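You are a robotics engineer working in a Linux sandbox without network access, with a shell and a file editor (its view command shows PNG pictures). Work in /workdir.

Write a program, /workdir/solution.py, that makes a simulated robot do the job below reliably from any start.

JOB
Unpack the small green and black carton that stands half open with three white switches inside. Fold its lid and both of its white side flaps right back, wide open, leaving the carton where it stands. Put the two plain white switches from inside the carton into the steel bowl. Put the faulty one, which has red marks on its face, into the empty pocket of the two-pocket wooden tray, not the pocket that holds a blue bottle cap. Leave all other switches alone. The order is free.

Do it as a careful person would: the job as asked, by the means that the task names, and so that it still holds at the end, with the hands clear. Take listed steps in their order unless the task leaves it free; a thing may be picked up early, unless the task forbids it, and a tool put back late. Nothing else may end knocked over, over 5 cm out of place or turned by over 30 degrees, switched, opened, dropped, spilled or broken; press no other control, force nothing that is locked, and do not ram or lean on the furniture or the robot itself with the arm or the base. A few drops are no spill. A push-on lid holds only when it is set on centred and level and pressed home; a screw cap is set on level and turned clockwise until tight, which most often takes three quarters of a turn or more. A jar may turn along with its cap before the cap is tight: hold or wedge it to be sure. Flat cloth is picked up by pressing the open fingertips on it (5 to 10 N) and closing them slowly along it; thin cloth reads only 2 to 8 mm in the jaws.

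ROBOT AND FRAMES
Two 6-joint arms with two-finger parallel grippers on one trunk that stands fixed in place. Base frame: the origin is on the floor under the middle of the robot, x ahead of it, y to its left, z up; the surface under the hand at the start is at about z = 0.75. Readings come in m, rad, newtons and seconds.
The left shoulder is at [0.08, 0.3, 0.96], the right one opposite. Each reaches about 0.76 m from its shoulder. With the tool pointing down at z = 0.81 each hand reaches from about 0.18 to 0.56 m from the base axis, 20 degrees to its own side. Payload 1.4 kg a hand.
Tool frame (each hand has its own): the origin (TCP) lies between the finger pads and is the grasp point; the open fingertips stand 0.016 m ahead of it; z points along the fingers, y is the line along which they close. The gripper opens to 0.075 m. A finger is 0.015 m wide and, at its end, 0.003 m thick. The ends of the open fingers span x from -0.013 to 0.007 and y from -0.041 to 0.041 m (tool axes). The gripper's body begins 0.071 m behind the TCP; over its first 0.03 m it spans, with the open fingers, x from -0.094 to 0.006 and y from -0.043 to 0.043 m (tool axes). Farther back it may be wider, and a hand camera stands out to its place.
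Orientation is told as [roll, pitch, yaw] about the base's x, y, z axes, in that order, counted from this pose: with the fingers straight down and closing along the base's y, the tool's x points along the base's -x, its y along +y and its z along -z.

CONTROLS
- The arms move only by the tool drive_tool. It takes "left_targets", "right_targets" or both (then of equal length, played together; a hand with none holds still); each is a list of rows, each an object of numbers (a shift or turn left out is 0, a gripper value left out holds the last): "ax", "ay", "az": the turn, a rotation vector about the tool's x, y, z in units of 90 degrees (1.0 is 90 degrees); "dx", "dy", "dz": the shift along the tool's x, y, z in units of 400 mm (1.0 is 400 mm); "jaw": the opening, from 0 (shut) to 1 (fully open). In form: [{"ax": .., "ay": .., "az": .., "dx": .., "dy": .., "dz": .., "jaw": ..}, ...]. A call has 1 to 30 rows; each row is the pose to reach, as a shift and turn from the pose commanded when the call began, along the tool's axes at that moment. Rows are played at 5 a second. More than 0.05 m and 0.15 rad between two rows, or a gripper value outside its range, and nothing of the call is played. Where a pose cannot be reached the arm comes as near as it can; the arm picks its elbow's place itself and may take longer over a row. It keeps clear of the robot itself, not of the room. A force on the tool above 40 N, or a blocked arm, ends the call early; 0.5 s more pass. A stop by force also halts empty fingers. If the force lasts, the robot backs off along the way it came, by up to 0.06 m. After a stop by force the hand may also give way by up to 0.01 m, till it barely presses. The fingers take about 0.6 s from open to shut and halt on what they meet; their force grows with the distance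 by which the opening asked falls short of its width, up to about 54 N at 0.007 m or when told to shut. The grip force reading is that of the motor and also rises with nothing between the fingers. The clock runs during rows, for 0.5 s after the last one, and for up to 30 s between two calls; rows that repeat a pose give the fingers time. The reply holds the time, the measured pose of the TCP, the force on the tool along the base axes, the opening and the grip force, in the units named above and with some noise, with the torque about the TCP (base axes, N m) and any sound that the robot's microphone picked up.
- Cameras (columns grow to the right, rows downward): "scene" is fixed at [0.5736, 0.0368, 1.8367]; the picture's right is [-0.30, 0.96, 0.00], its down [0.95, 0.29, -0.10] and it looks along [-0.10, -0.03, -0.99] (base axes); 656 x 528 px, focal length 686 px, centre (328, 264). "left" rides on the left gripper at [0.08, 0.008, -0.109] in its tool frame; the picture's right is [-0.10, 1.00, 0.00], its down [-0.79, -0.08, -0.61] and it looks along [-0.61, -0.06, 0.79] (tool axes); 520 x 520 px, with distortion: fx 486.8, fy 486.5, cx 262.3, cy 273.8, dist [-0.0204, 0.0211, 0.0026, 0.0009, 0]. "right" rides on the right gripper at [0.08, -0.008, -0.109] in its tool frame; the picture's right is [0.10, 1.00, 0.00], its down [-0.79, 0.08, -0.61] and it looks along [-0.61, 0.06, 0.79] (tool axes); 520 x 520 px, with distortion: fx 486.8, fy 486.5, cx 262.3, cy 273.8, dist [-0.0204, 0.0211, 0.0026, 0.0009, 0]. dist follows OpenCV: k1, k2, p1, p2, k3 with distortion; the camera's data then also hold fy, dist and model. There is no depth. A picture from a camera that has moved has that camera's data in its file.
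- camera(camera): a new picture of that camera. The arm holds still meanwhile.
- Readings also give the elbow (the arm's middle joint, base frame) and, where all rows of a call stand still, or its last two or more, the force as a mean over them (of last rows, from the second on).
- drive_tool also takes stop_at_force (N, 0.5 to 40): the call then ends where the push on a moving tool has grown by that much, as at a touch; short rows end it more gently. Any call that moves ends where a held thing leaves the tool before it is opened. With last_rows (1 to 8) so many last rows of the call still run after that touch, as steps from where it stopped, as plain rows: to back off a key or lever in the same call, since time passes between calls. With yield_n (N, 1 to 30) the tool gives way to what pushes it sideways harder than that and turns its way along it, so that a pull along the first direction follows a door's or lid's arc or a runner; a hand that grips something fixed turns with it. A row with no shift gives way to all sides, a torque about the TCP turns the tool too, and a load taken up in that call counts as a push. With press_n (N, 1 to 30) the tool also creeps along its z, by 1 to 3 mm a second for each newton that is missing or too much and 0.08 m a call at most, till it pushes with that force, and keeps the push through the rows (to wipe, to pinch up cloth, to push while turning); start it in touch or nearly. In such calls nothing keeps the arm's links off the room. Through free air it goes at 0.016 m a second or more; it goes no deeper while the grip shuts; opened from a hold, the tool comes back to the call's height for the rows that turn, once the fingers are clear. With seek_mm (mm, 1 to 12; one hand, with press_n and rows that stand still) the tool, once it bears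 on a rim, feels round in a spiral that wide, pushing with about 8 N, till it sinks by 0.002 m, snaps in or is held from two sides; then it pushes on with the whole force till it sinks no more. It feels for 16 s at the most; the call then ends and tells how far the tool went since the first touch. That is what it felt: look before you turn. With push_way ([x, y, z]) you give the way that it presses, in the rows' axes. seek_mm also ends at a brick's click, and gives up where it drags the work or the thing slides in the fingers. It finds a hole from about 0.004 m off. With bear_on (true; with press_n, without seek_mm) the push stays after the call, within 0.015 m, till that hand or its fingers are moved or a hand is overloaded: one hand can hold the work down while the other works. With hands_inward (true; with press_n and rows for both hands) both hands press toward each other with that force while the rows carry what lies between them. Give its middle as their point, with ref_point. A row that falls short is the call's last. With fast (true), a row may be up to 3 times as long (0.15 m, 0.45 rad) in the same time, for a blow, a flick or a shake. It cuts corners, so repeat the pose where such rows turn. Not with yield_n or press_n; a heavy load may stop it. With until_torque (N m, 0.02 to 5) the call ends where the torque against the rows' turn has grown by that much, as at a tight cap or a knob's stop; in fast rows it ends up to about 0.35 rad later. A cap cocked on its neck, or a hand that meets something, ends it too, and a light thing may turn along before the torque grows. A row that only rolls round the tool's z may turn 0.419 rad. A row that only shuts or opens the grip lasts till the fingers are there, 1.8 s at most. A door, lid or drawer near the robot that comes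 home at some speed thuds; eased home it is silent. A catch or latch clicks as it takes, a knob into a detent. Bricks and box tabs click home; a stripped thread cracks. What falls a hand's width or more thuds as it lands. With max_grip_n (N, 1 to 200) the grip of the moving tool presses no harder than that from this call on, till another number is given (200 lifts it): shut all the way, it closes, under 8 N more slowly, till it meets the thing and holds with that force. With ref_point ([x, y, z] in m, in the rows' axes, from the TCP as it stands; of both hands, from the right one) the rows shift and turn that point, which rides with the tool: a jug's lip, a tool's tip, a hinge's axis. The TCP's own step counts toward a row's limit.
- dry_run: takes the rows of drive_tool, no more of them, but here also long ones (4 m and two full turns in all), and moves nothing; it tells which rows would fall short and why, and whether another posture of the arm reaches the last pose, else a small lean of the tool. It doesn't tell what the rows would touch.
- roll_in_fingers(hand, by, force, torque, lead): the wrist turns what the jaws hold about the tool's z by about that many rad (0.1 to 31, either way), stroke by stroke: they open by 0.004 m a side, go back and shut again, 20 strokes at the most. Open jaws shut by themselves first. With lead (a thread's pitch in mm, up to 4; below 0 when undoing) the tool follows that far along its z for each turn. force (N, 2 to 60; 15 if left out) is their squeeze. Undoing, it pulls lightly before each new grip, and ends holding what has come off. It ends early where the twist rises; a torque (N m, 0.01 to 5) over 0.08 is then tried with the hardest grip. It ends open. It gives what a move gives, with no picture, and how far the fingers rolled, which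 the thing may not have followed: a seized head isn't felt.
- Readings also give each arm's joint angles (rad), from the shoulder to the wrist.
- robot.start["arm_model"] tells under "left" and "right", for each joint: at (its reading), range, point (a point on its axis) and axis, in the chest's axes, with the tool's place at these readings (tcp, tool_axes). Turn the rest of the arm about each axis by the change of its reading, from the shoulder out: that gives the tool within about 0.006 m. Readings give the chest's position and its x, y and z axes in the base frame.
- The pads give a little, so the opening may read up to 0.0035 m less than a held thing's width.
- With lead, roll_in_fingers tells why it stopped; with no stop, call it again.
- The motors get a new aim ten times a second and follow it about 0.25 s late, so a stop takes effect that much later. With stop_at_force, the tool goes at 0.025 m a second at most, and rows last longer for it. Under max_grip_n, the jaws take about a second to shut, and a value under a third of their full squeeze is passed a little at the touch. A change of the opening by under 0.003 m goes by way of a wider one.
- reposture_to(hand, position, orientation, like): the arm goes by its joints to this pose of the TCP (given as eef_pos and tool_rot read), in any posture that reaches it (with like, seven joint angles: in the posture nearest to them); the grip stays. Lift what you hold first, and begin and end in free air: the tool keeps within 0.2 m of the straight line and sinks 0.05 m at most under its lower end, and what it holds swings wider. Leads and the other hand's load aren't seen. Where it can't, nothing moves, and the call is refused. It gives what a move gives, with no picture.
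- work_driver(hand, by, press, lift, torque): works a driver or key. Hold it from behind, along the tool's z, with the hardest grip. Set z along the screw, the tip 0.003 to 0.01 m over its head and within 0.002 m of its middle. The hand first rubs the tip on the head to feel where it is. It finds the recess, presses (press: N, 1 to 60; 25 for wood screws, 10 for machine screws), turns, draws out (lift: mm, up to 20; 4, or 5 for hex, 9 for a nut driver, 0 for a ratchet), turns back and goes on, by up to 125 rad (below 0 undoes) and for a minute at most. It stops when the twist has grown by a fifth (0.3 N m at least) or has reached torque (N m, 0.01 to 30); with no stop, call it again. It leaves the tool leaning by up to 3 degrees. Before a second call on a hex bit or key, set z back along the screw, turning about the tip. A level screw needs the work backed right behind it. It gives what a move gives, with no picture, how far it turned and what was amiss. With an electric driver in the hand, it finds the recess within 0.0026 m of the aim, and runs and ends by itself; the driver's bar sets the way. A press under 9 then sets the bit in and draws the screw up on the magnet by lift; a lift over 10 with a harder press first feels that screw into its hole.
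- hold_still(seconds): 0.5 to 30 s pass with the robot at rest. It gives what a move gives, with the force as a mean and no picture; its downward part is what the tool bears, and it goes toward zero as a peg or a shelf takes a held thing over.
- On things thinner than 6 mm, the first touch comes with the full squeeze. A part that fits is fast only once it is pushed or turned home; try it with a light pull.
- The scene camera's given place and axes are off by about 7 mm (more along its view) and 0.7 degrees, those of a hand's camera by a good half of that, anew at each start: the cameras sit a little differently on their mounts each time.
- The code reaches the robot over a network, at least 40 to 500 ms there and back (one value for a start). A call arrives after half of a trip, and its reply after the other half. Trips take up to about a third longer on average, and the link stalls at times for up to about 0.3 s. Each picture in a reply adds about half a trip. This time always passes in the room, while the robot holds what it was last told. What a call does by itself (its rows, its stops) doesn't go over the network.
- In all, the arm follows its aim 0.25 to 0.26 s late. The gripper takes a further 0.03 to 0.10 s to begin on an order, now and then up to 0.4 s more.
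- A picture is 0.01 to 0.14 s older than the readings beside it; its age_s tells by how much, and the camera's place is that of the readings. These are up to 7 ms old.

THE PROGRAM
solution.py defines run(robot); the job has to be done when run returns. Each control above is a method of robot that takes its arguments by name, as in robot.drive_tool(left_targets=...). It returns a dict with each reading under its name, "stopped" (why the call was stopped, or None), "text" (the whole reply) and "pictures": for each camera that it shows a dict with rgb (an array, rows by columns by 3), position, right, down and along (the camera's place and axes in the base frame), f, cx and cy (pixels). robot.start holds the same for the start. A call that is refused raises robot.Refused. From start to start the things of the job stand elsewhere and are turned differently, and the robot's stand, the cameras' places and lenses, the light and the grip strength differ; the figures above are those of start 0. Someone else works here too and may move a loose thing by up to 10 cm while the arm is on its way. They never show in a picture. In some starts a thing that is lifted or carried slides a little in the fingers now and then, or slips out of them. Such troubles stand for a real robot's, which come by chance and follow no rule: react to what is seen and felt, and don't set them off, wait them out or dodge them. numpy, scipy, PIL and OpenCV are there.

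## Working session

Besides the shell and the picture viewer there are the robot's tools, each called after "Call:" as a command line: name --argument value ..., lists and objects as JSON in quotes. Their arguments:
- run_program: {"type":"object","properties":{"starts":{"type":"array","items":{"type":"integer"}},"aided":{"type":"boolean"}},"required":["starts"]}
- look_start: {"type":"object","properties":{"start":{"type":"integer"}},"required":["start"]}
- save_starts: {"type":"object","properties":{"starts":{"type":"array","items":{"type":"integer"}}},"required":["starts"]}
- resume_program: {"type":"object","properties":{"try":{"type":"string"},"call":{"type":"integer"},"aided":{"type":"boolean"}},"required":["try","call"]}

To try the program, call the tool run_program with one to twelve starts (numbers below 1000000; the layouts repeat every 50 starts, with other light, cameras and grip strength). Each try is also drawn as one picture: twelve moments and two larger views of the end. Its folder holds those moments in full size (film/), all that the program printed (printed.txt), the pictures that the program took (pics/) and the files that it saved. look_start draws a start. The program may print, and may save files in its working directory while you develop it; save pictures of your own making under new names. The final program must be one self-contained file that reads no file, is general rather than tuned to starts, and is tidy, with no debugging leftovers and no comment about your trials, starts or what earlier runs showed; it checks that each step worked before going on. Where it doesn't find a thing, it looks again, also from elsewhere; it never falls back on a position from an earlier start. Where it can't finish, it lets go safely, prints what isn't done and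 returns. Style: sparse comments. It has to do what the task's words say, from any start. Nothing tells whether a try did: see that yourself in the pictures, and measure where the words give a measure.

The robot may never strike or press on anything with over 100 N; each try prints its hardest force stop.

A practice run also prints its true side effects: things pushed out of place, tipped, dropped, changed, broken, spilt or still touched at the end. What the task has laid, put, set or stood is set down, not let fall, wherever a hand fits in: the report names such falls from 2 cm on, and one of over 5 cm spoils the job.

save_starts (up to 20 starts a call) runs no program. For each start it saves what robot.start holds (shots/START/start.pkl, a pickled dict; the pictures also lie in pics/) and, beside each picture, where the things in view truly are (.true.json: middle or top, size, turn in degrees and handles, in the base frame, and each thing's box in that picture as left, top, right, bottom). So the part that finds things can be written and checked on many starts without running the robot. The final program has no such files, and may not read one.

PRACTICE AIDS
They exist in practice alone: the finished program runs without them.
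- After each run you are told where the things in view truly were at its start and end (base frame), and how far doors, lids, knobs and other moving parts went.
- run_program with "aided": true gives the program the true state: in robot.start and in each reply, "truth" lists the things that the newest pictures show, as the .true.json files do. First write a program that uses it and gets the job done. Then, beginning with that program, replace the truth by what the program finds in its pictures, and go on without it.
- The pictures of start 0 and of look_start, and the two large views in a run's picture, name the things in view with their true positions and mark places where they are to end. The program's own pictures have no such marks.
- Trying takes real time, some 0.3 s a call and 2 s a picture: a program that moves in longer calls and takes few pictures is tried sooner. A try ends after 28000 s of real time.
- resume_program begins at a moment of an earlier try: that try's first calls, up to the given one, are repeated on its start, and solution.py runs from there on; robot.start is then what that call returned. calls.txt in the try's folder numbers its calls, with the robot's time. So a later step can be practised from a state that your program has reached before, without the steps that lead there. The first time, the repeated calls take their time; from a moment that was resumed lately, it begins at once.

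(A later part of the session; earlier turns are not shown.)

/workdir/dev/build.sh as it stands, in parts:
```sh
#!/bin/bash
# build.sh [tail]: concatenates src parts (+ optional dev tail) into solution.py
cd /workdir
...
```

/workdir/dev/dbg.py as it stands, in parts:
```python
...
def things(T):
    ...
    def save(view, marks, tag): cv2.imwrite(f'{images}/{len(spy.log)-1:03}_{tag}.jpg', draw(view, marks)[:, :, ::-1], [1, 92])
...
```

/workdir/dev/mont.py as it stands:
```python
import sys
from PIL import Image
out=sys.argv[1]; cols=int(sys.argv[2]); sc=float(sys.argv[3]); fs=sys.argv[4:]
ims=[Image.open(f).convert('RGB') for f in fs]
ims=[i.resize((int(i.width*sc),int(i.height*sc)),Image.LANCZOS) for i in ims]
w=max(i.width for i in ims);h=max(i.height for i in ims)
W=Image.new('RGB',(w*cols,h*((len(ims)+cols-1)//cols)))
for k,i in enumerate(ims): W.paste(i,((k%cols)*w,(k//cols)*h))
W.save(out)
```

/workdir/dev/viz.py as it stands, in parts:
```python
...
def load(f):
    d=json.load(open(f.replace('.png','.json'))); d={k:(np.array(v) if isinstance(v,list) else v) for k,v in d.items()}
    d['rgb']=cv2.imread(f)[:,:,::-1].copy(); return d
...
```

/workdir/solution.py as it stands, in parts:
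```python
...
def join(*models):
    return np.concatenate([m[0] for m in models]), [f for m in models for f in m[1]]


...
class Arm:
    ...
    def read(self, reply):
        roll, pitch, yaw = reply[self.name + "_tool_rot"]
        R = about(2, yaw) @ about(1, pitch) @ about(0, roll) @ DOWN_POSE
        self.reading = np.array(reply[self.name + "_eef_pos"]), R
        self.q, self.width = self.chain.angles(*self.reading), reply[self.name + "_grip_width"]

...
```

View /workdir/start0/pics/000_scene.png

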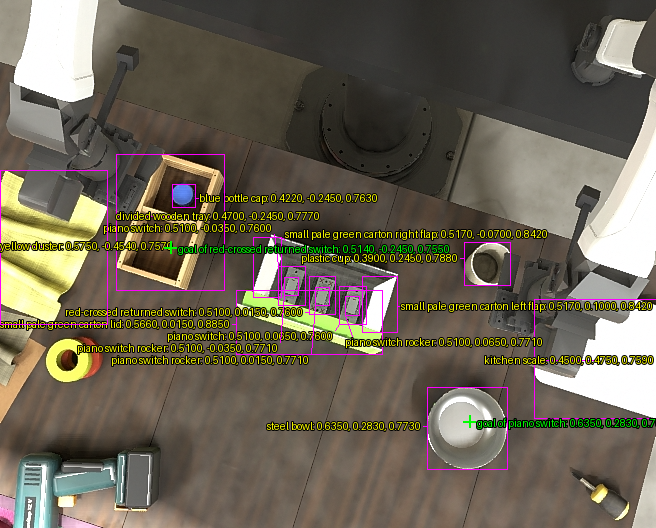

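```bash
cd /workdir; cat > dev/final.sh <<'E'
#!/bin/bash
# final.sh: builds the clean solution.py (development hooks stripped)
cd /workdir
cat src/[a-z]_*.py | python3 -c "
import sys,re
s=sys.stdin.read()
s=re.sub(r'    def note\(self, \*what\):\n        pass\n\n','',s)
s=''.join(l for l in s.splitlines(True) if not re.match(r'\s*(self\.note\(|plan\.info =)',l))
open('solution.py','w').write(s.rstrip()+'\n')"
python3 -m py_compile solution.py && wc -l solution.py && ! grep -nE "note|\.info\b" solution.py
E
chmod +x dev/final.sh; dev/final.sh; cat runs/013_start8/notes.txt | cut -c1-260; cat runs/013_start8/printed.txt | tail -30 | cut -c1-400
```

```text
1194 solution.py
[5 t10] track carton [(0.59, 0.83, [-5.1, -11.7], -0.1)]
[5 t10] track tray [(0.73, 1.0, [-5.9, -13.0], 359.7)]
[5 t10] track bowl [(0.94, 1.0, [-4.4, -11.8], 0.0)]
[5 t10] track cup [(0.55, 1.0, [-6.1, -10.2], 0.0)]
[7 t17] align left carton sc 0.87 n 470 |z| 1.6 moved [0.1, 0.1] ang [-0.2, 87.9, 64.2, 67.4] true [-0.0, 86.1, 64.9, 64.9]
[7 t17] align left carton sc 0.87 n 470 |z| 0.4 moved [0.1, 0.0] ang [-0.3, 88.0, 64.1, 67.7] true [-0.0, 86.1, 64.9, 64.9]
[9 t22] align left carton sc 0.76 n 361 |z| 2.6 moved [-1.5, 0.4] ang [0.4, 86.1, 65.9, 65.2] true [-0.0, 86.1, 64.9, 64.9]
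[11 t29] pushed left 4 tilt 45 elbow 72 miss [-0.1, 0.8, 0.0] err [-0.7, -0.6, -0.6, -0.1, 1.4, -0.0] [-5.7, -7.2, -1.0, 4.3, 0.6, 0.6]
[14 t35] align left carton sc 0.85 n 461 |z| 2.0 moved [1.2, -0.7] ang [-0.1, 87.8, 174.2, 67.0] true [-0.0, 86.1, 175.0, 64.9]
[14 t35] align left carton sc 0.85 n 461 |z| 0.4 moved [0.2, -0.1] ang [-0.2, 88.0, 174.5, 67.3] true [-0.0, 86.1, 175.0, 64.9]
[16 t41] track carton [(0.49, 0.81, [-7.3, -12.4], -0.1)]
[16 t41] track tray [(0.74, 1.0, [-5.9, -13.0], 359.8)]
[16 t41] track bowl [(0.88, 1.0, [-4.4, -11.9], 0.0)]
[16 t41] track cup [(0.6, 1.0, [-6.1, -9.8], 0.0)]
[18 t46] align right carton sc 0.87 n 472 |z| 3.1 moved [0.2, 0.2] ang [-0.4, 87.2, 173.9, 64.6] true [-0.0, 86.1, 175.0, 64.9]
[18 t46] align right carton sc 0.88 n 474 |z| 0.6 moved [0.1, 0.1] ang [-0.4, 87.2, 173.7, 64.5] true [-0.0, 86.1, 175.0, 64.9]
[20 t51] align right carton sc 0.71 n 321 |z| 1.5 moved [-0.7, 0.3] ang [-0.7, 86.2, 173.7, 65.4] true [-0.0, 86.1, 175.0, 64.9]
[21 t57] pushed right 5 tilt 40 elbow 61 miss [0.6, -1.3, -1.0] err [0.0, -0.4, -0.7, -3.2, 1.5, -1.2] [-23.7, -17.5, -1.4, -1.1, -0.4, 3.8]
[24 t62] align right carton sc 0.89 n 465 |z| 1.4 moved [0.8, 0.2] ang [-0.4, 87.3, 173.2, 172.2] true [-0.0, 86.1, 175.0, 172.8]
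[24 t62] align right carton sc 0.89 n 463 |z| 0.4 moved [0.1, 0.1] ang [-0.4, 87.5, 172.9, 172.2] true [-0.0, 86.1, 175.0, 172.8]
[26 t68] track carton [(0.67, 0.83, [-7.4, -12.1], -0.2)]
[26 t68] track tray [(0.73, 1.0, [-5.8, -12.9], 359.8)]
[26 t68] track bowl [(0.88, 1.0, [-4.4, -11.9], 0.0)]
[26 t68] track cup [(0.6, 1.0, [-6.0, -9.8], 0.0)]
[28 t73] align left carton sc 0.88 n 471 |z| 1.2 moved [0.8, 0.3] ang [-0.3, 87.7, 174.7, 170.5] true [-0.0, 86.1, 175.0, 172.8]
[28 t73] align left carton sc 0.86 n 470 |z| 0.4 moved [0.1, 0.1] ang [-0.3, 87.8, 174.7, 170.4] true [-0.0, 86.1, 175.0, 172.8]
[30 t80] align left carton sc 0.87 n 217 |z| 2.3 moved [0.7, 0.1] ang [0.4, 86.7, 174.7, 172.1] true [-0.0, 86.1, 175.0, 172.8]
[32 t88] pushed left 3 tilt 65 elbow 29 miss [-0.9, 0.6, -0.8] err [-0.8, -0.5, -0.4, 0.3, 1.3, -0.1] [-7.8, -7.2, -0.7, 4.1, 0.1, 0.2]
[35 t95] align left carton sc 0.75 n 427 |z| 3.1 moved [-1.9, -0.0] ang [-0.7, 171.9, 174.8, 172.4] true [-0.9, 170.0, 175.0, 172.9]
[35 t95] align left carton sc 0.82 n 427 |z| 1.4 moved [-0.6, -0.1] ang [-0.6, 172.5, 175.2, 172.4] true [-0.9, 170.0, 175.0, 172.9]
[37 t101] track carton [(0.72, 0.78, [-7.2, -12.4], -1.1)]
[37 t101] track tray [(0.73, 1.0, [-5.9, -12.9], 359.7)]
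[37 t101] track bowl [(1.0, 1.0, [-4.6, -11.9], 0.0)]
[37 t101] track cup [(0.6, 1.0, [-6.1, -9.7], 0.0)]
[37 t101] switches [(0.97, 1.0, [623.3, 18.9], -1.4), (0.97, 1.0, [621.7, -81.5], -1.2), (0.96, 1.0, [622.9, -31.2], -1.1)] [('red', [0.629, -0.019, 0.76], 179.0, 0), ('pia', [0.629, 0.031, 0.76], 179.0, 0), ('pia', [0.628, -0.069, 0.76], 179.0, 0)]
[37 t101] red [-0.041 -0.036  0.051]
[39 t107] align right carton sc 0.75 n 424 |z| 3.2 moved [-2.3, 0.4] ang [-1.4, 171.6, 175.1, 171.4] true [-0.9, 170.0, 175.0, 172.9]
[39 t107] close 0.86 0.78 moved [-0.6, -0.7] 0.2 red 0.222
[41 t111] align right carton sc 0.72 n 187 |z| 0.8 moved [-0.2, -0.2] ang [-1.6, 171.8, 174.4, 171.4] true [-0.9, 170.0, 175.0, 172.9]
[43 t116] at switch right cost 6.6 gap 7.2 tilt 44 elbow 30 miss [-0.5, 0.3, -1.4] F [-0.4, 1.4, 1.2] w 0.0439  
[47 t126] align right tray sc 0.53 n 121 |z| 0.7 moved [-2.8, -1.6] ang [359.6] true [0.0]
[50 t136] at place right cost 1.7 gap 7.1 tilt 35 elbow 37 miss [-0.5, -0.0, -0.5] F [-6.7, -1.6, 1.6] w 0.0255 [8. 0.] [624.4, -298.8, 9.0]
[54 t145] track carton [(0.73, 0.78, [-7.0, -12.3], -1.1)]
[54 t145] track tray [(0.73, 1.0, [-6.0, -13.0], 359.8)]
[54 t145] track bowl [(0.93, 1.0, [-4.5, -11.7], 0.0)]
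[54 t145] track cup [(0.6, 1.0, [-6.1, -9.4], 0.0)]
[54 t145] switches [(0.97, 1.0, [623.3, 18.8], -0.8), (0.93, 1.0, [621.4, -81.5], 0.1), (0.29, 1.0, [637.9, -65.9], 88.2)] [('red', [0.633, -0.293, 0.763], 144.0, 0), ('pia', [0.629, 0.031, 0.76], 179.0, 0), ('pia', [0.628, -0.069, 0.76], 179.0, 0)]
[56 t152] align left carton sc 0.81 n 390 |z| 2.4 moved [-2.1, 0.1] ang [-0.4, 172.5, 175.5, 172.2] true [-0.9, 170.0, 175.0, 172.9]
[56 t152] close 0.87 0.77 moved [-0.9, 0.4] -0.6 red 0.002
[58 t156] align left carton sc 0.82 n 249 |z| 2.1 moved [-0.4, -0.8] ang [-0.4, 171.9, 174.9, 172.2] true [-0.9, 170.0, 175.0, 172.9]
[60 t161] at switch left cost 4.4 gap 6.4 tilt 49 elbow 34 miss [0.1, 0.4, -0.3] F [-7.3, 5.6, 2.0] w 0.0437  
[64 t171] align left bowl sc 1.00 n 45 |z| 1.5 moved [-0.2, 7.3] ang [0.0] true [0.0]
[65 t175] at place left cost 31.8 gap 0.1 tilt 65 elbow 31 miss [-5.1, 2.2, -16.5] F [-8.9, 0.5, 3.2] w 0.0255 [-8. 33.] [762.8, 189.5, 16.6]
[69 t186] track carton [(0.7, 0.78, [-7.1, -12.3], -1.1)]
[69 t186] track tray [(0.74, 1.0, [-5.9, -12.9], 359.7)]
[69 t186] track bowl [(0.91, 1.0, [-5.5, -11.2], 0.0)]
[69 t186] track cup [(0.6, 1.0, [-6.3, -9.6], 0.0)]
[69 t186] switches [(0.93, 1.0, [621.5, -81.5], 0.5), (0.35, 1.0, [619.8, -115.3], 3.0), (0.29, 1.0, [637.7, -66.0], 88.2), (0.27, 1.0, [637.4, -97.0], 88.8)] [('red', [0.633, -0.293, 0.763], 144.0, 0), ('pia', [0.771, 0.19, 0.765], 127.0, 0), ('pia', [0.628, 
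[71 t194] align left carton sc 0.83 n 320 |z| 2.0 moved [-1.4, 1.0] ang [-1.2, 171.1, 174.9, 172.7] true [-0.9, 170.0, 175.0, 172.9]
[71 t194] close 0.69 0.63 moved [-1.1, -0.1] -0.4 red -0.023
[73 t198] align left carton sc 0.78 n 226 |z| 1.6 moved [0.8, 0.8] ang [-1.0, 172.0, 174.9, 172.6] true [-0.9, 170.0, 175.0, 172.9]
[76 t204] at switch left cost 12.1 gap 4.6 tilt 50 elbow 31 miss [-0.0, -0.3, 1.8] F [8.0, -5.5, -1.9] w 0.0437  
[78 t209] >>> Looking again: no safe way to put the switch down at the bowl
[82 t222] track carton [(0.71, 0.78, [-7.1, -12.4], -1.1)]
[82 t222] track tray [(0.73, 1.0, [-5.9, -12.9], 359.7)]
[82 t222] track bowl [(0.94, 1.0, [-5.6, -11.2], 0.0)]
[82 t222] track cup [(0.6, 1.0, [-6.2, -9.8], 0.0)]
[82 t222] >>> Looking again: no safe way to put the switch down at the bowl
[83 t222] track carton [(0.72, 0.78, [-7.1, -12.4], -1.1)]
[83 t222] track tray [(0.71, 1.0, [-5.9, -12.9], 359.7)]
[83 t222] track bowl [(0.94, 1.0, [-5.6, -11.2], 0.0)]
[83 t222] track cup [(0.6, 1.0, [-6.2, -9.7], 0.0)]
[83 t222] >>> Looking again: no safe way to put the switch down at the bowl
[84 t222] track carton [(0.73, 0.78, [-7.1, -12.3], -1.1)]
[84 t222] track tray [(0.73, 1.0, [-6.0, -12.9], 359.8)]
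[84 t222] track bowl [(0.97, 1.0, [-5.3, -11.2], 0.0)]
[84 t222] track cup [(0.6, 1.0, [-6.2, -9.6], 0.0)]
[84 t222] >>> Looking again: no safe way to put the switch down at the bowl
[84 t222] >>> cpu 26
Looking again: no safe way to put the switch down at the bowl
Looking again: no safe way to put the switch down at the bowl
Looking again: no safe way to put the switch down at the bowl
Looking again: no safe way to put the switch down at the bowl
cpu 26
```

```bash
cd /workdir; python3 dev/mont.py view/a.png 3 0.8 runs/013_start8/pics/074_scene.png runs/013_start8/pics/086_left.png runs/013_start8/pics/093_scene.png runs/013_start8/film/08_166s.png runs/013_start8/film/09_186s.png runs/013_start8/film/11_225s.png; tail -50 runs/013_start8/calls.txt | cut -c1-200
```

```text
35 95.1 s camera
36 100.7 s drive_tool
37 100.9 s camera
38 107.3 s drive_tool
39 107.5 s camera
40 111.3 s drive_tool
41 111.5 s camera
42 115.4 s drive_tool
43 116.5 s drive_tool
44 118.0 s drive_tool
45 121.3 s drive_tool
46 125.8 s drive_tool
47 126.0 s camera
48 133.3 s drive_tool
49 134.8 s drive_tool
50 135.9 s drive_tool
51 137.4 s drive_tool
52 140.3 s drive_tool
53 145.0 s drive_tool
54 145.2 s camera
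55 151.7 s drive_tool
56 151.9 s camera
57 155.8 s drive_tool
58 155.9 s camera
59 160.1 s drive_tool
60 161.2 s drive_tool
61 162.7 s drive_tool
62 166.0 s drive_tool
63 170.7 s drive_tool
64 170.8 s camera
65 175.1 s drive_tool
66 177.1 s drive_tool
67 180.2 s drive_tool
68 186.1 s drive_tool
69 186.2 s camera
70 193.7 s drive_tool
71 193.9 s camera
72 197.8 s drive_tool
73 198.0 s camera
74 202.1 s drive_tool
75 203.2 s drive_tool
76 204.3 s drive_tool
77 205.8 s drive_tool
78 209.1 s drive_tool
79 212.2 s drive_tool
80 219.0 s drive_tool
81 221.7 s drive_tool
82 221.8 s camera
83 223.4 s camera
84 225.1 s camera
```

View /workdir/view/a.png

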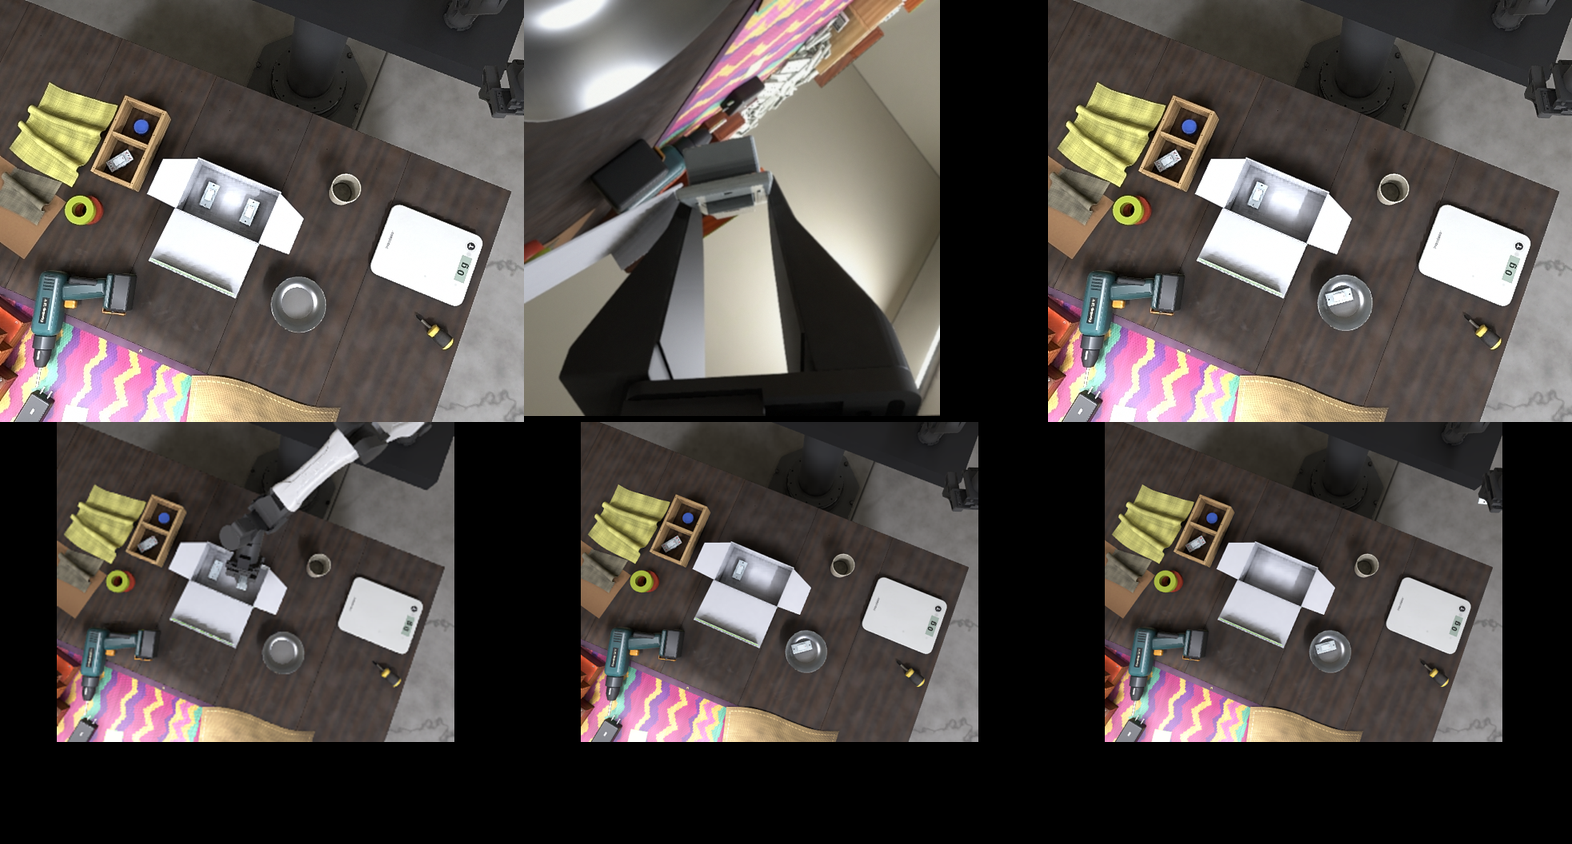

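Call:
run_program --starts '[50,57]'

```text
start 50: the program ran to its end; ended at 218 s after 84 calls; force stops 0; side effects: none; picture: runs/014_start50/film.png
truly, at the start (base frame, m): small pale green carton lid middle [0.566, 0.015, 0.885], turned to 86.1 degrees (shut 0.0, open 170.0); small pale green carton left flap middle [0.517, 0.1, 0.842], turned to 64.9 degrees (shut 0.0, open 175.0); small pale green carton right flap middle [0.517, -0.07, 0.842], turned to 64.9 degrees (shut 0.0, open 175.0); red-crossed returned switch middle [0.51, 0.015, 0.76], turned 180.0 degrees; divided wooden tray near part top [0.514, -0.245, 0.755], turned -180.0 degrees; piano switch middle [0.51, 0.065, 0.76], turned 180.0 degrees; steel bowl middle [0.635, 0.283, 0.773], turned 0.0 degrees; piano switch middle [0.51, -0.035, 0.76], turned 180.0 degrees; plastic cup middle [0.39, 0.245, 0.788], turned -180.0 degrees; blue bottle cap middle [0.422, -0.245, 0.763], turned -180.0 degrees; divided wooden tray middle [0.47, -0.245, 0.777], turned -180.0 degrees; kitchen scale middle [0.45, 0.475, 0.759], turned -180.0 degrees; yellow duster middle [0.575, -0.454, 0.757], its own corners [[0.681, -0.378, 0.751], [0.46, -0.36, 0.753], [0.469, -0.536, 0.751], [0.653, -0.554, 0.751]], 67% lying open; piano switch rocker middle [0.51, 0.065, 0.771], turned to 0.0 degrees (shut 0.0, open 10.0); kitchen scale tare button middle [0.395, 0.561, 0.769], slid to -0.0 (shut 0.0, open 0.002); piano switch rocker middle [0.51, -0.035, 0.771], turned to 0.0 degrees (shut 0.0, open 10.0)
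truly, at the end (base frame, m): small pale green carton lid middle [0.641, 0.015, 0.829], turned to 170.0 degrees (shut 0.0, open 170.0); small pale green carton left flap middle [0.517, 0.147, 0.816], turned to 173.9 degrees (shut 0.0, open 175.0); small pale green carton right flap middle [0.517, -0.116, 0.816], turned to 175.0 degrees (shut 0.0, open 175.0); red-crossed returned switch middle [0.516, -0.247, 0.763], turned -180.0 degrees; divided wooden tray near part top [0.514, -0.245, 0.755], turned 180.0 degrees; piano switch middle [0.627, 0.267, 0.765], turned 144.0 degrees; steel bowl middle [0.635, 0.283, 0.773], turned 0.0 degrees; piano switch middle [0.648, 0.3, 0.765], turned 146.0 degrees; plastic cup middle [0.39, 0.245, 0.788], turned -180.0 degrees; kitchen scale tare button middle [0.395, 0.561, 0.769], slid to -0.0 (shut 0.0, open 0.002); kitchen scale middle [0.45, 0.475, 0.759], turned -180.0 degrees; blue bottle cap middle [0.422, -0.245, 0.763], turned 180.0 degrees; divided wooden tray middle [0.47, -0.245, 0.777], turned 180.0 degrees; piano switch rocker middle [0.516, -0.247, 0.774], turned to 0.0 degrees (shut 0.0, open 10.0); yellow duster middle [0.575, -0.454, 0.757], its own corners [[0.681, -0.378, 0.751], [0.46, -0.36, 0.753], [0.469, -0.536, 0.751], [0.653, -0.554, 0.751]], 67% lying open; piano switch rocker middle [0.627, 0.267, 0.776], turned to 0.0 degrees (shut 0.0, open 10.0)
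truly, parts that move: small pale green carton lid turns from 0 (shut) to 170 (open) degrees: 86.1 at the start, 86.1 to 170 on the way, 170 at the end; small pale green carton left flap turns from 0 (shut) to 175 (open) degrees: 64.9 at the start, 64.9 to 173.9 on the way, 173.9 at the end; small pale green carton right flap turns from 0 (shut) to 175 (open) degrees: 64.9 at the start, 64.9 to 175 on the way, 175 at the end; piano switch rocker turns from 0 (shut) to 10 (open) degrees: 0 at the start, 0 to 0 on the way, 0 at the end; kitchen scale tare button slides from 0 (shut) to 2 (open) mm: -0 at the start, -0 to -0 on the way, -0 at the end; piano switch rocker turns from 0 (shut) to 10 (open) degrees: 0 at the start, 0 to 0 on the way, 0 at the end; piano switch rocker turns from 0 (shut) to 10 (open) degrees: 0 at the start, 0 to 0 on the way, 0 at the end; piano switch rocker turns from 0 (shut) to 10 (open) degrees: 0 at the start, 0 to 0 on the way, 0 at the end
Done.

start 57: the program ran to its end; ended at 87 s after 43 calls; force stops 0; side effects: none; picture: runs/014_start57/film.png
truly, at the start (base frame, m): small pale green carton lid middle [0.613, -0.02, 0.885], turned to 86.1 degrees (shut 0.0, open 170.0); small pale green carton left flap middle [0.564, 0.065, 0.842], turned to 64.9 degrees (shut 0.0, open 175.0); small pale green carton right flap middle [0.564, -0.105, 0.842], turned to 64.9 degrees (shut 0.0, open 175.0); red-crossed returned switch middle [0.557, -0.02, 0.76], turned 180.0 degrees; divided wooden tray near part top [0.561, -0.28, 0.755], turned -180.0 degrees; piano switch middle [0.557, 0.03, 0.76], turned 180.0 degrees; steel bowl middle [0.636, 0.215, 0.773], turned -61.0 degrees; piano switch middle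 [0.557, -0.07, 0.76], turned 180.0 degrees; blue bottle cap middle [0.469, -0.28, 0.763], turned -180.0 degrees; plastic cup middle [0.437, 0.21, 0.788], turned -180.0 degrees; divided wooden tray middle [0.517, -0.28, 0.777], turned -180.0 degrees; kitchen scale middle [0.497, 0.44, 0.759], turned 180.0 degrees; yellow duster middle [0.575, -0.454, 0.757], its own corners [[0.681, -0.378, 0.751], [0.46, -0.36, 0.753], [0.469, -0.536, 0.751], [0.653, -0.554, 0.751]], 67% lying open; piano switch rocker middle [0.557, -0.07, 0.771], turned to 0.0 degrees (shut 0.0, open 10.0); piano switch rocker middle [0.557, 0.03, 0.771], turned to 0.0 degrees (shut 0.0, open 10.0); piano switch rocker middle [0.557, -0.02, 0.771], turned to 0.0 degrees (shut 0.0, open 10.0)
truly, at the end (base frame, m): small pale green carton lid middle [0.613, -0.02, 0.885], turned to 86.1 degrees (shut 0.0, open 170.0); small pale green carton left flap middle [0.564, 0.112, 0.816], turned to 175.0 degrees (shut 0.0, open 175.0); small pale green carton right flap middle [0.564, -0.105, 0.842], turned to 64.9 degrees (shut 0.0, open 175.0); red-crossed returned switch middle [0.557, -0.02, 0.76], turned 180.0 degrees; divided wooden tray near part top [0.561, -0.28, 0.755], turned -180.0 degrees; piano switch middle [0.557, 0.03, 0.76], turned 180.0 degrees; steel bowl middle [0.636, 0.215, 0.773], turned -61.0 degrees; piano switch middle [0.557, -0.07, 0.76], turned 180.0 degrees; kitchen scale tare button middle [0.442, 0.526, 0.769], slid to -0.0 (shut 0.0, open 0.002); kitchen scale middle [0.497, 0.44, 0.759], turned 180.0 degrees; blue bottle cap middle [0.469, -0.28, 0.763], turned -180.0 degrees; plastic cup middle [0.437, 0.21, 0.788], turned -180.0 degrees; divided wooden tray middle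 [0.517, -0.28, 0.777], turned -180.0 degrees
truly, parts that move: small pale green carton lid turns from 0 (shut) to 170 (open) degrees: 86.1 at the start, 86.1 to 86.1 on the way, 86.1 at the end; small pale green carton left flap turns from 0 (shut) to 175 (open) degrees: 64.9 at the start, 64.9 to 175 on the way, 175 at the end; small pale green carton right flap turns from 0 (shut) to 175 (open) degrees: 64.9 at the start, 64.9 to 64.9 on the way, 64.9 at the end; piano switch rocker turns from 0 (shut) to 10 (open) degrees: 0 at the start, 0 to 0 on the way, 0 at the end; piano switch rocker turns from 0 (shut) to 10 (open) degrees: 0 at the start, 0 to 0 on the way, 0 at the end; piano switch rocker turns from 0 (shut) to 10 (open) degrees: 0 at the start, 0 to 0 on the way, 0 at the end; kitchen scale tare button slides from 0 (shut) to 2 (open) mm: -0 at the start, -0 to -0 on the way, -0 at the end; piano switch rocker turns from 0 (shut) to 10 (open) degrees: 0 at the start, 0 to 0 on the way, 0 at the end
Looking again: can't see the carton
Looking again: can't see the carton
Looking again: can't see the carton
Looking again: can't see the carton
```

```bash
cd /workdir; cat > dev/replay.py <<'E'
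"""Replays a logged run through the current source (same calls assumed) or just iterates its pictures."""
import sys,glob,pickle,time; sys.path.insert(0,'/workdir/dev')
from dbg import *
SRC=''.join(open(f).read() for f in sorted(glob.glob('/workdir/src/[a-z]_*.py')))
def pics(run):
    log=pickle.load(open(f'/workdir/runs/{run}/log.pkl','rb')); last=log[0][2]; truth={}
    for i,(n,k,r) in enumerate(log):
        if n!='camera': last=r
        if r.get('truth'): truth=dict(truth,**things(r['truth']))
        for cam,p in (r.get('pictures') or {}).items(): yield i,cam,p,last,dict(truth),log[0][2]
E
cat > /tmp/a.py <<'E'
import sys; sys.path.insert(0,'dev')
from replay import *
exec(SRC)
for i,cam,p,last,T,st in pics('013_start8'): print(i,cam,np.degrees(T['carton'][2:]).round(1), T['carton'][:2])
E
python3 /tmp/a.py; python3 dev/mont.py view/a.png 3 1.0 runs/013_start8/dbg/{007,009,014,030,035,041}_carton.jpg
```

```text
0 scene [-0.  86.1 64.9 64.9] [ 0.627 -0.02 ]
0 right [-0.  86.1 64.9 64.9] [ 0.627 -0.02 ]
0 left [-0.  86.1 64.9 64.9] [ 0.627 -0.02 ]
5 scene [-0.  86.1 64.9 64.9] [ 0.627 -0.02 ]
7 left [-0.  86.1 64.9 64.9] [ 0.627 -0.02 ]
9 left [-0.  86.1 64.9 64.9] [ 0.627 -0.02 ]
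14 left [ -0.   86.1 175.   64.9] [ 0.627 -0.02 ]
16 scene [ -0.   86.1 175.   64.9] [ 0.627 -0.02 ]
18 right [ -0.   86.1 175.   64.9] [ 0.627 -0.02 ]
20 right [ -0.   86.1 175.   64.9] [ 0.627 -0.02 ]
24 right [ -0.   86.1 175.  172.8] [ 0.627 -0.02 ]
26 scene [ -0.   86.1 175.  172.8] [ 0.627 -0.02 ]
28 left [ -0.   86.1 175.  172.8] [ 0.627 -0.02 ]
30 left [ -0.   86.1 175.  172.8] [ 0.627 -0.02 ]
35 left [ -0.9 170.  175.  172.9] [ 0.6285 -0.019 ]
37 scene [ -0.9 170.  175.  172.9] [ 0.6285 -0.019 ]
39 right [ -0.9 170.  175.  172.9] [ 0.6285 -0.019 ]
41 right [ -0.9 170.  175.  172.9] [ 0.6285 -0.019 ]
47 right [ -0.9 170.  175.  172.9] [ 0.6285 -0.019 ]
54 scene [ -0.9 170.  175.  172.9] [ 0.6285 -0.019 ]
56 left [ -0.9 170.  175.  172.9] [ 0.6285 -0.019 ]
58 left [ -0.9 170.  175.  172.9] [ 0.6285 -0.019 ]
64 left [ -0.9 170.  175.  172.9] [ 0.6285 -0.019 ]
69 scene [ -0.9 170.  175.  172.9] [ 0.6285 -0.019 ]
71 left [ -0.9 170.  175.  172.9] [ 0.6285 -0.019 ]
73 left [ -0.9 170.  175.  172.9] [ 0.6285 -0.019 ]
82 scene [ -0.9 170.  175.  172.9] [ 0.6285 -0.019 ]
83 scene [ -0.9 170.  175.  172.9] [ 0.6285 -0.019 ]
84 scene [ -0.9 170.  175.  172.9] [ 0.6285 -0.019 ]
```

View /workdir/view/a.png

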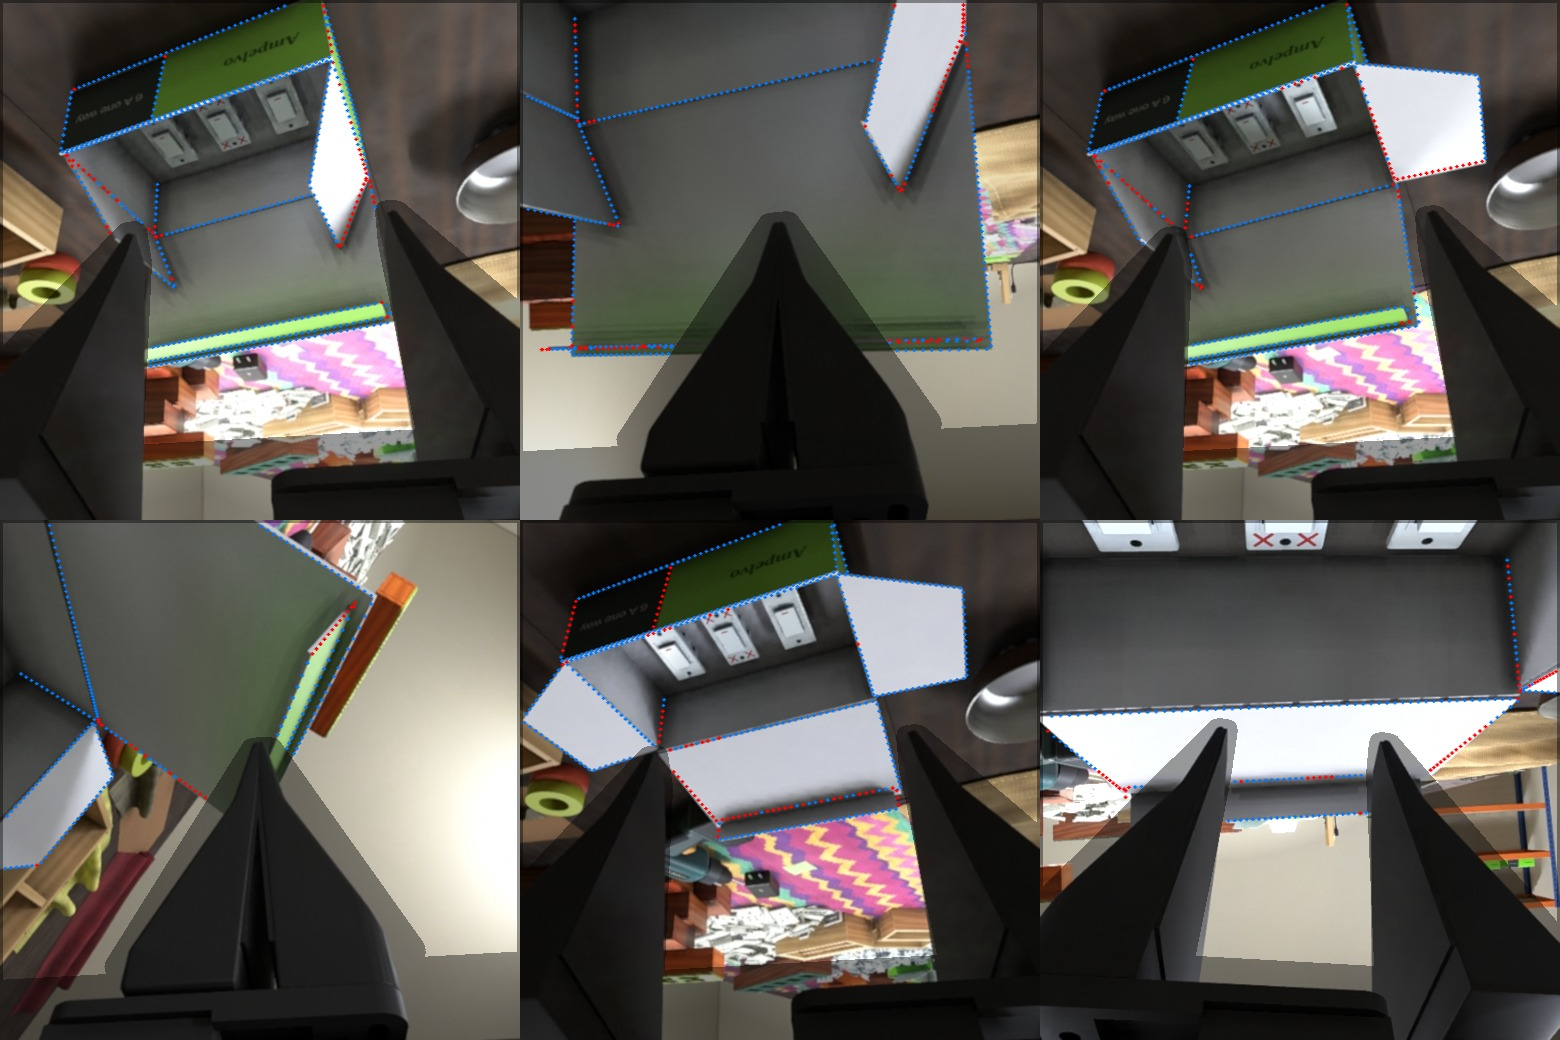

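```bash
cd /workdir; cat >> dev/replay.py <<'E'
class Tape:
    class Refused(Exception): pass
    def __init__(s,run): s.log=pickle.load(open(f'/workdir/runs/{run}/log.pkl','rb')); s.i=0; s.start=s.log[0][2]; s.truth=things(s.start.get('truth') or [])
    def __getattr__(s,n):
        def f(**k):
            s.i+=1
            if s.i>=len(s.log) or s.log[s.i][0]!=n: raise StopIteration(f'{s.i} {n}')
            r=s.log[s.i][2]
            if r.get('truth'): s.truth=dict(s.truth,**things(r['truth']))
            if r.get('pictures'): s.pic=list(r['pictures'].values())[0]
            return r
        return f
E
cat > dev/collect.py <<'E'
# collects (picture, pose, state, truth) of every fit in logged runs
import sys; sys.path.insert(0,'/workdir/dev')
from replay import *
for run_ in sys.argv[1:]:
    G={}; exec(open(f'/workdir/runs/{run_}/solution.py').read().split('# ======== dev')[0],G); tape=Tape(run_); out=[]
    def note(job,kind,*a):
        if kind=='align':
            arm,view,name,fit,s=a
            out.append(dict(run=run_,i=tape.i,cam=arm.name,name=name,pic=tape.pic,free=view.free.astype('u1'),s=s,T=dict(tape.truth),score=fit.score,view=view))
        if kind=='track' and a[2]:
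            view,name,fits=a
            out.append(dict(run=run_,i=tape.i,cam='scene',name=name,pic=tape.pic,free=view.free.astype('u1'),s=fits[0].x,T=dict(tape.truth),score=fits[0].score,view=view))
    G['Job'].note=note
    try: G['run'](tape)
    except (StopIteration,RuntimeError) as e: print('ended',e)
    for o in out: o['pose']=o.pop('view').pose
    pickle.dump(out,open(f'/tmp/fits_{run_}.pkl','wb')); print(run_,len(out))
E
(python3 dev/collect.py 013_start8 013_start3 013_start21 & python3 dev/collect.py 013_start1 013_start23 013_start39 012_start0; wait)
```

```text
Looking again: no safe way to put the switch down at the bowl
Looking again: no safe way to put the switch down at the bowl
Looking again: no safe way to put the switch down at the bowl
Looking again: no safe way to put the switch down at the bowl
013_start8 59
Done.
013_start3 66
Done.
013_start21 55
Done.
013_start1 52
Looking again: the tray isn't where it was
Done.
013_start23 57
Done.
013_start39 52
Done.
012_start0 55
```

```bash
cd /workdir; python3 - <<'E'
from PIL import Image
a=Image.open('runs/013_start8/pics/049_left.png').crop((0,0,520,340)).resize((1560,1020),Image.LANCZOS)
a.save('view/a.png')
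E
```

```text
(no output)
```

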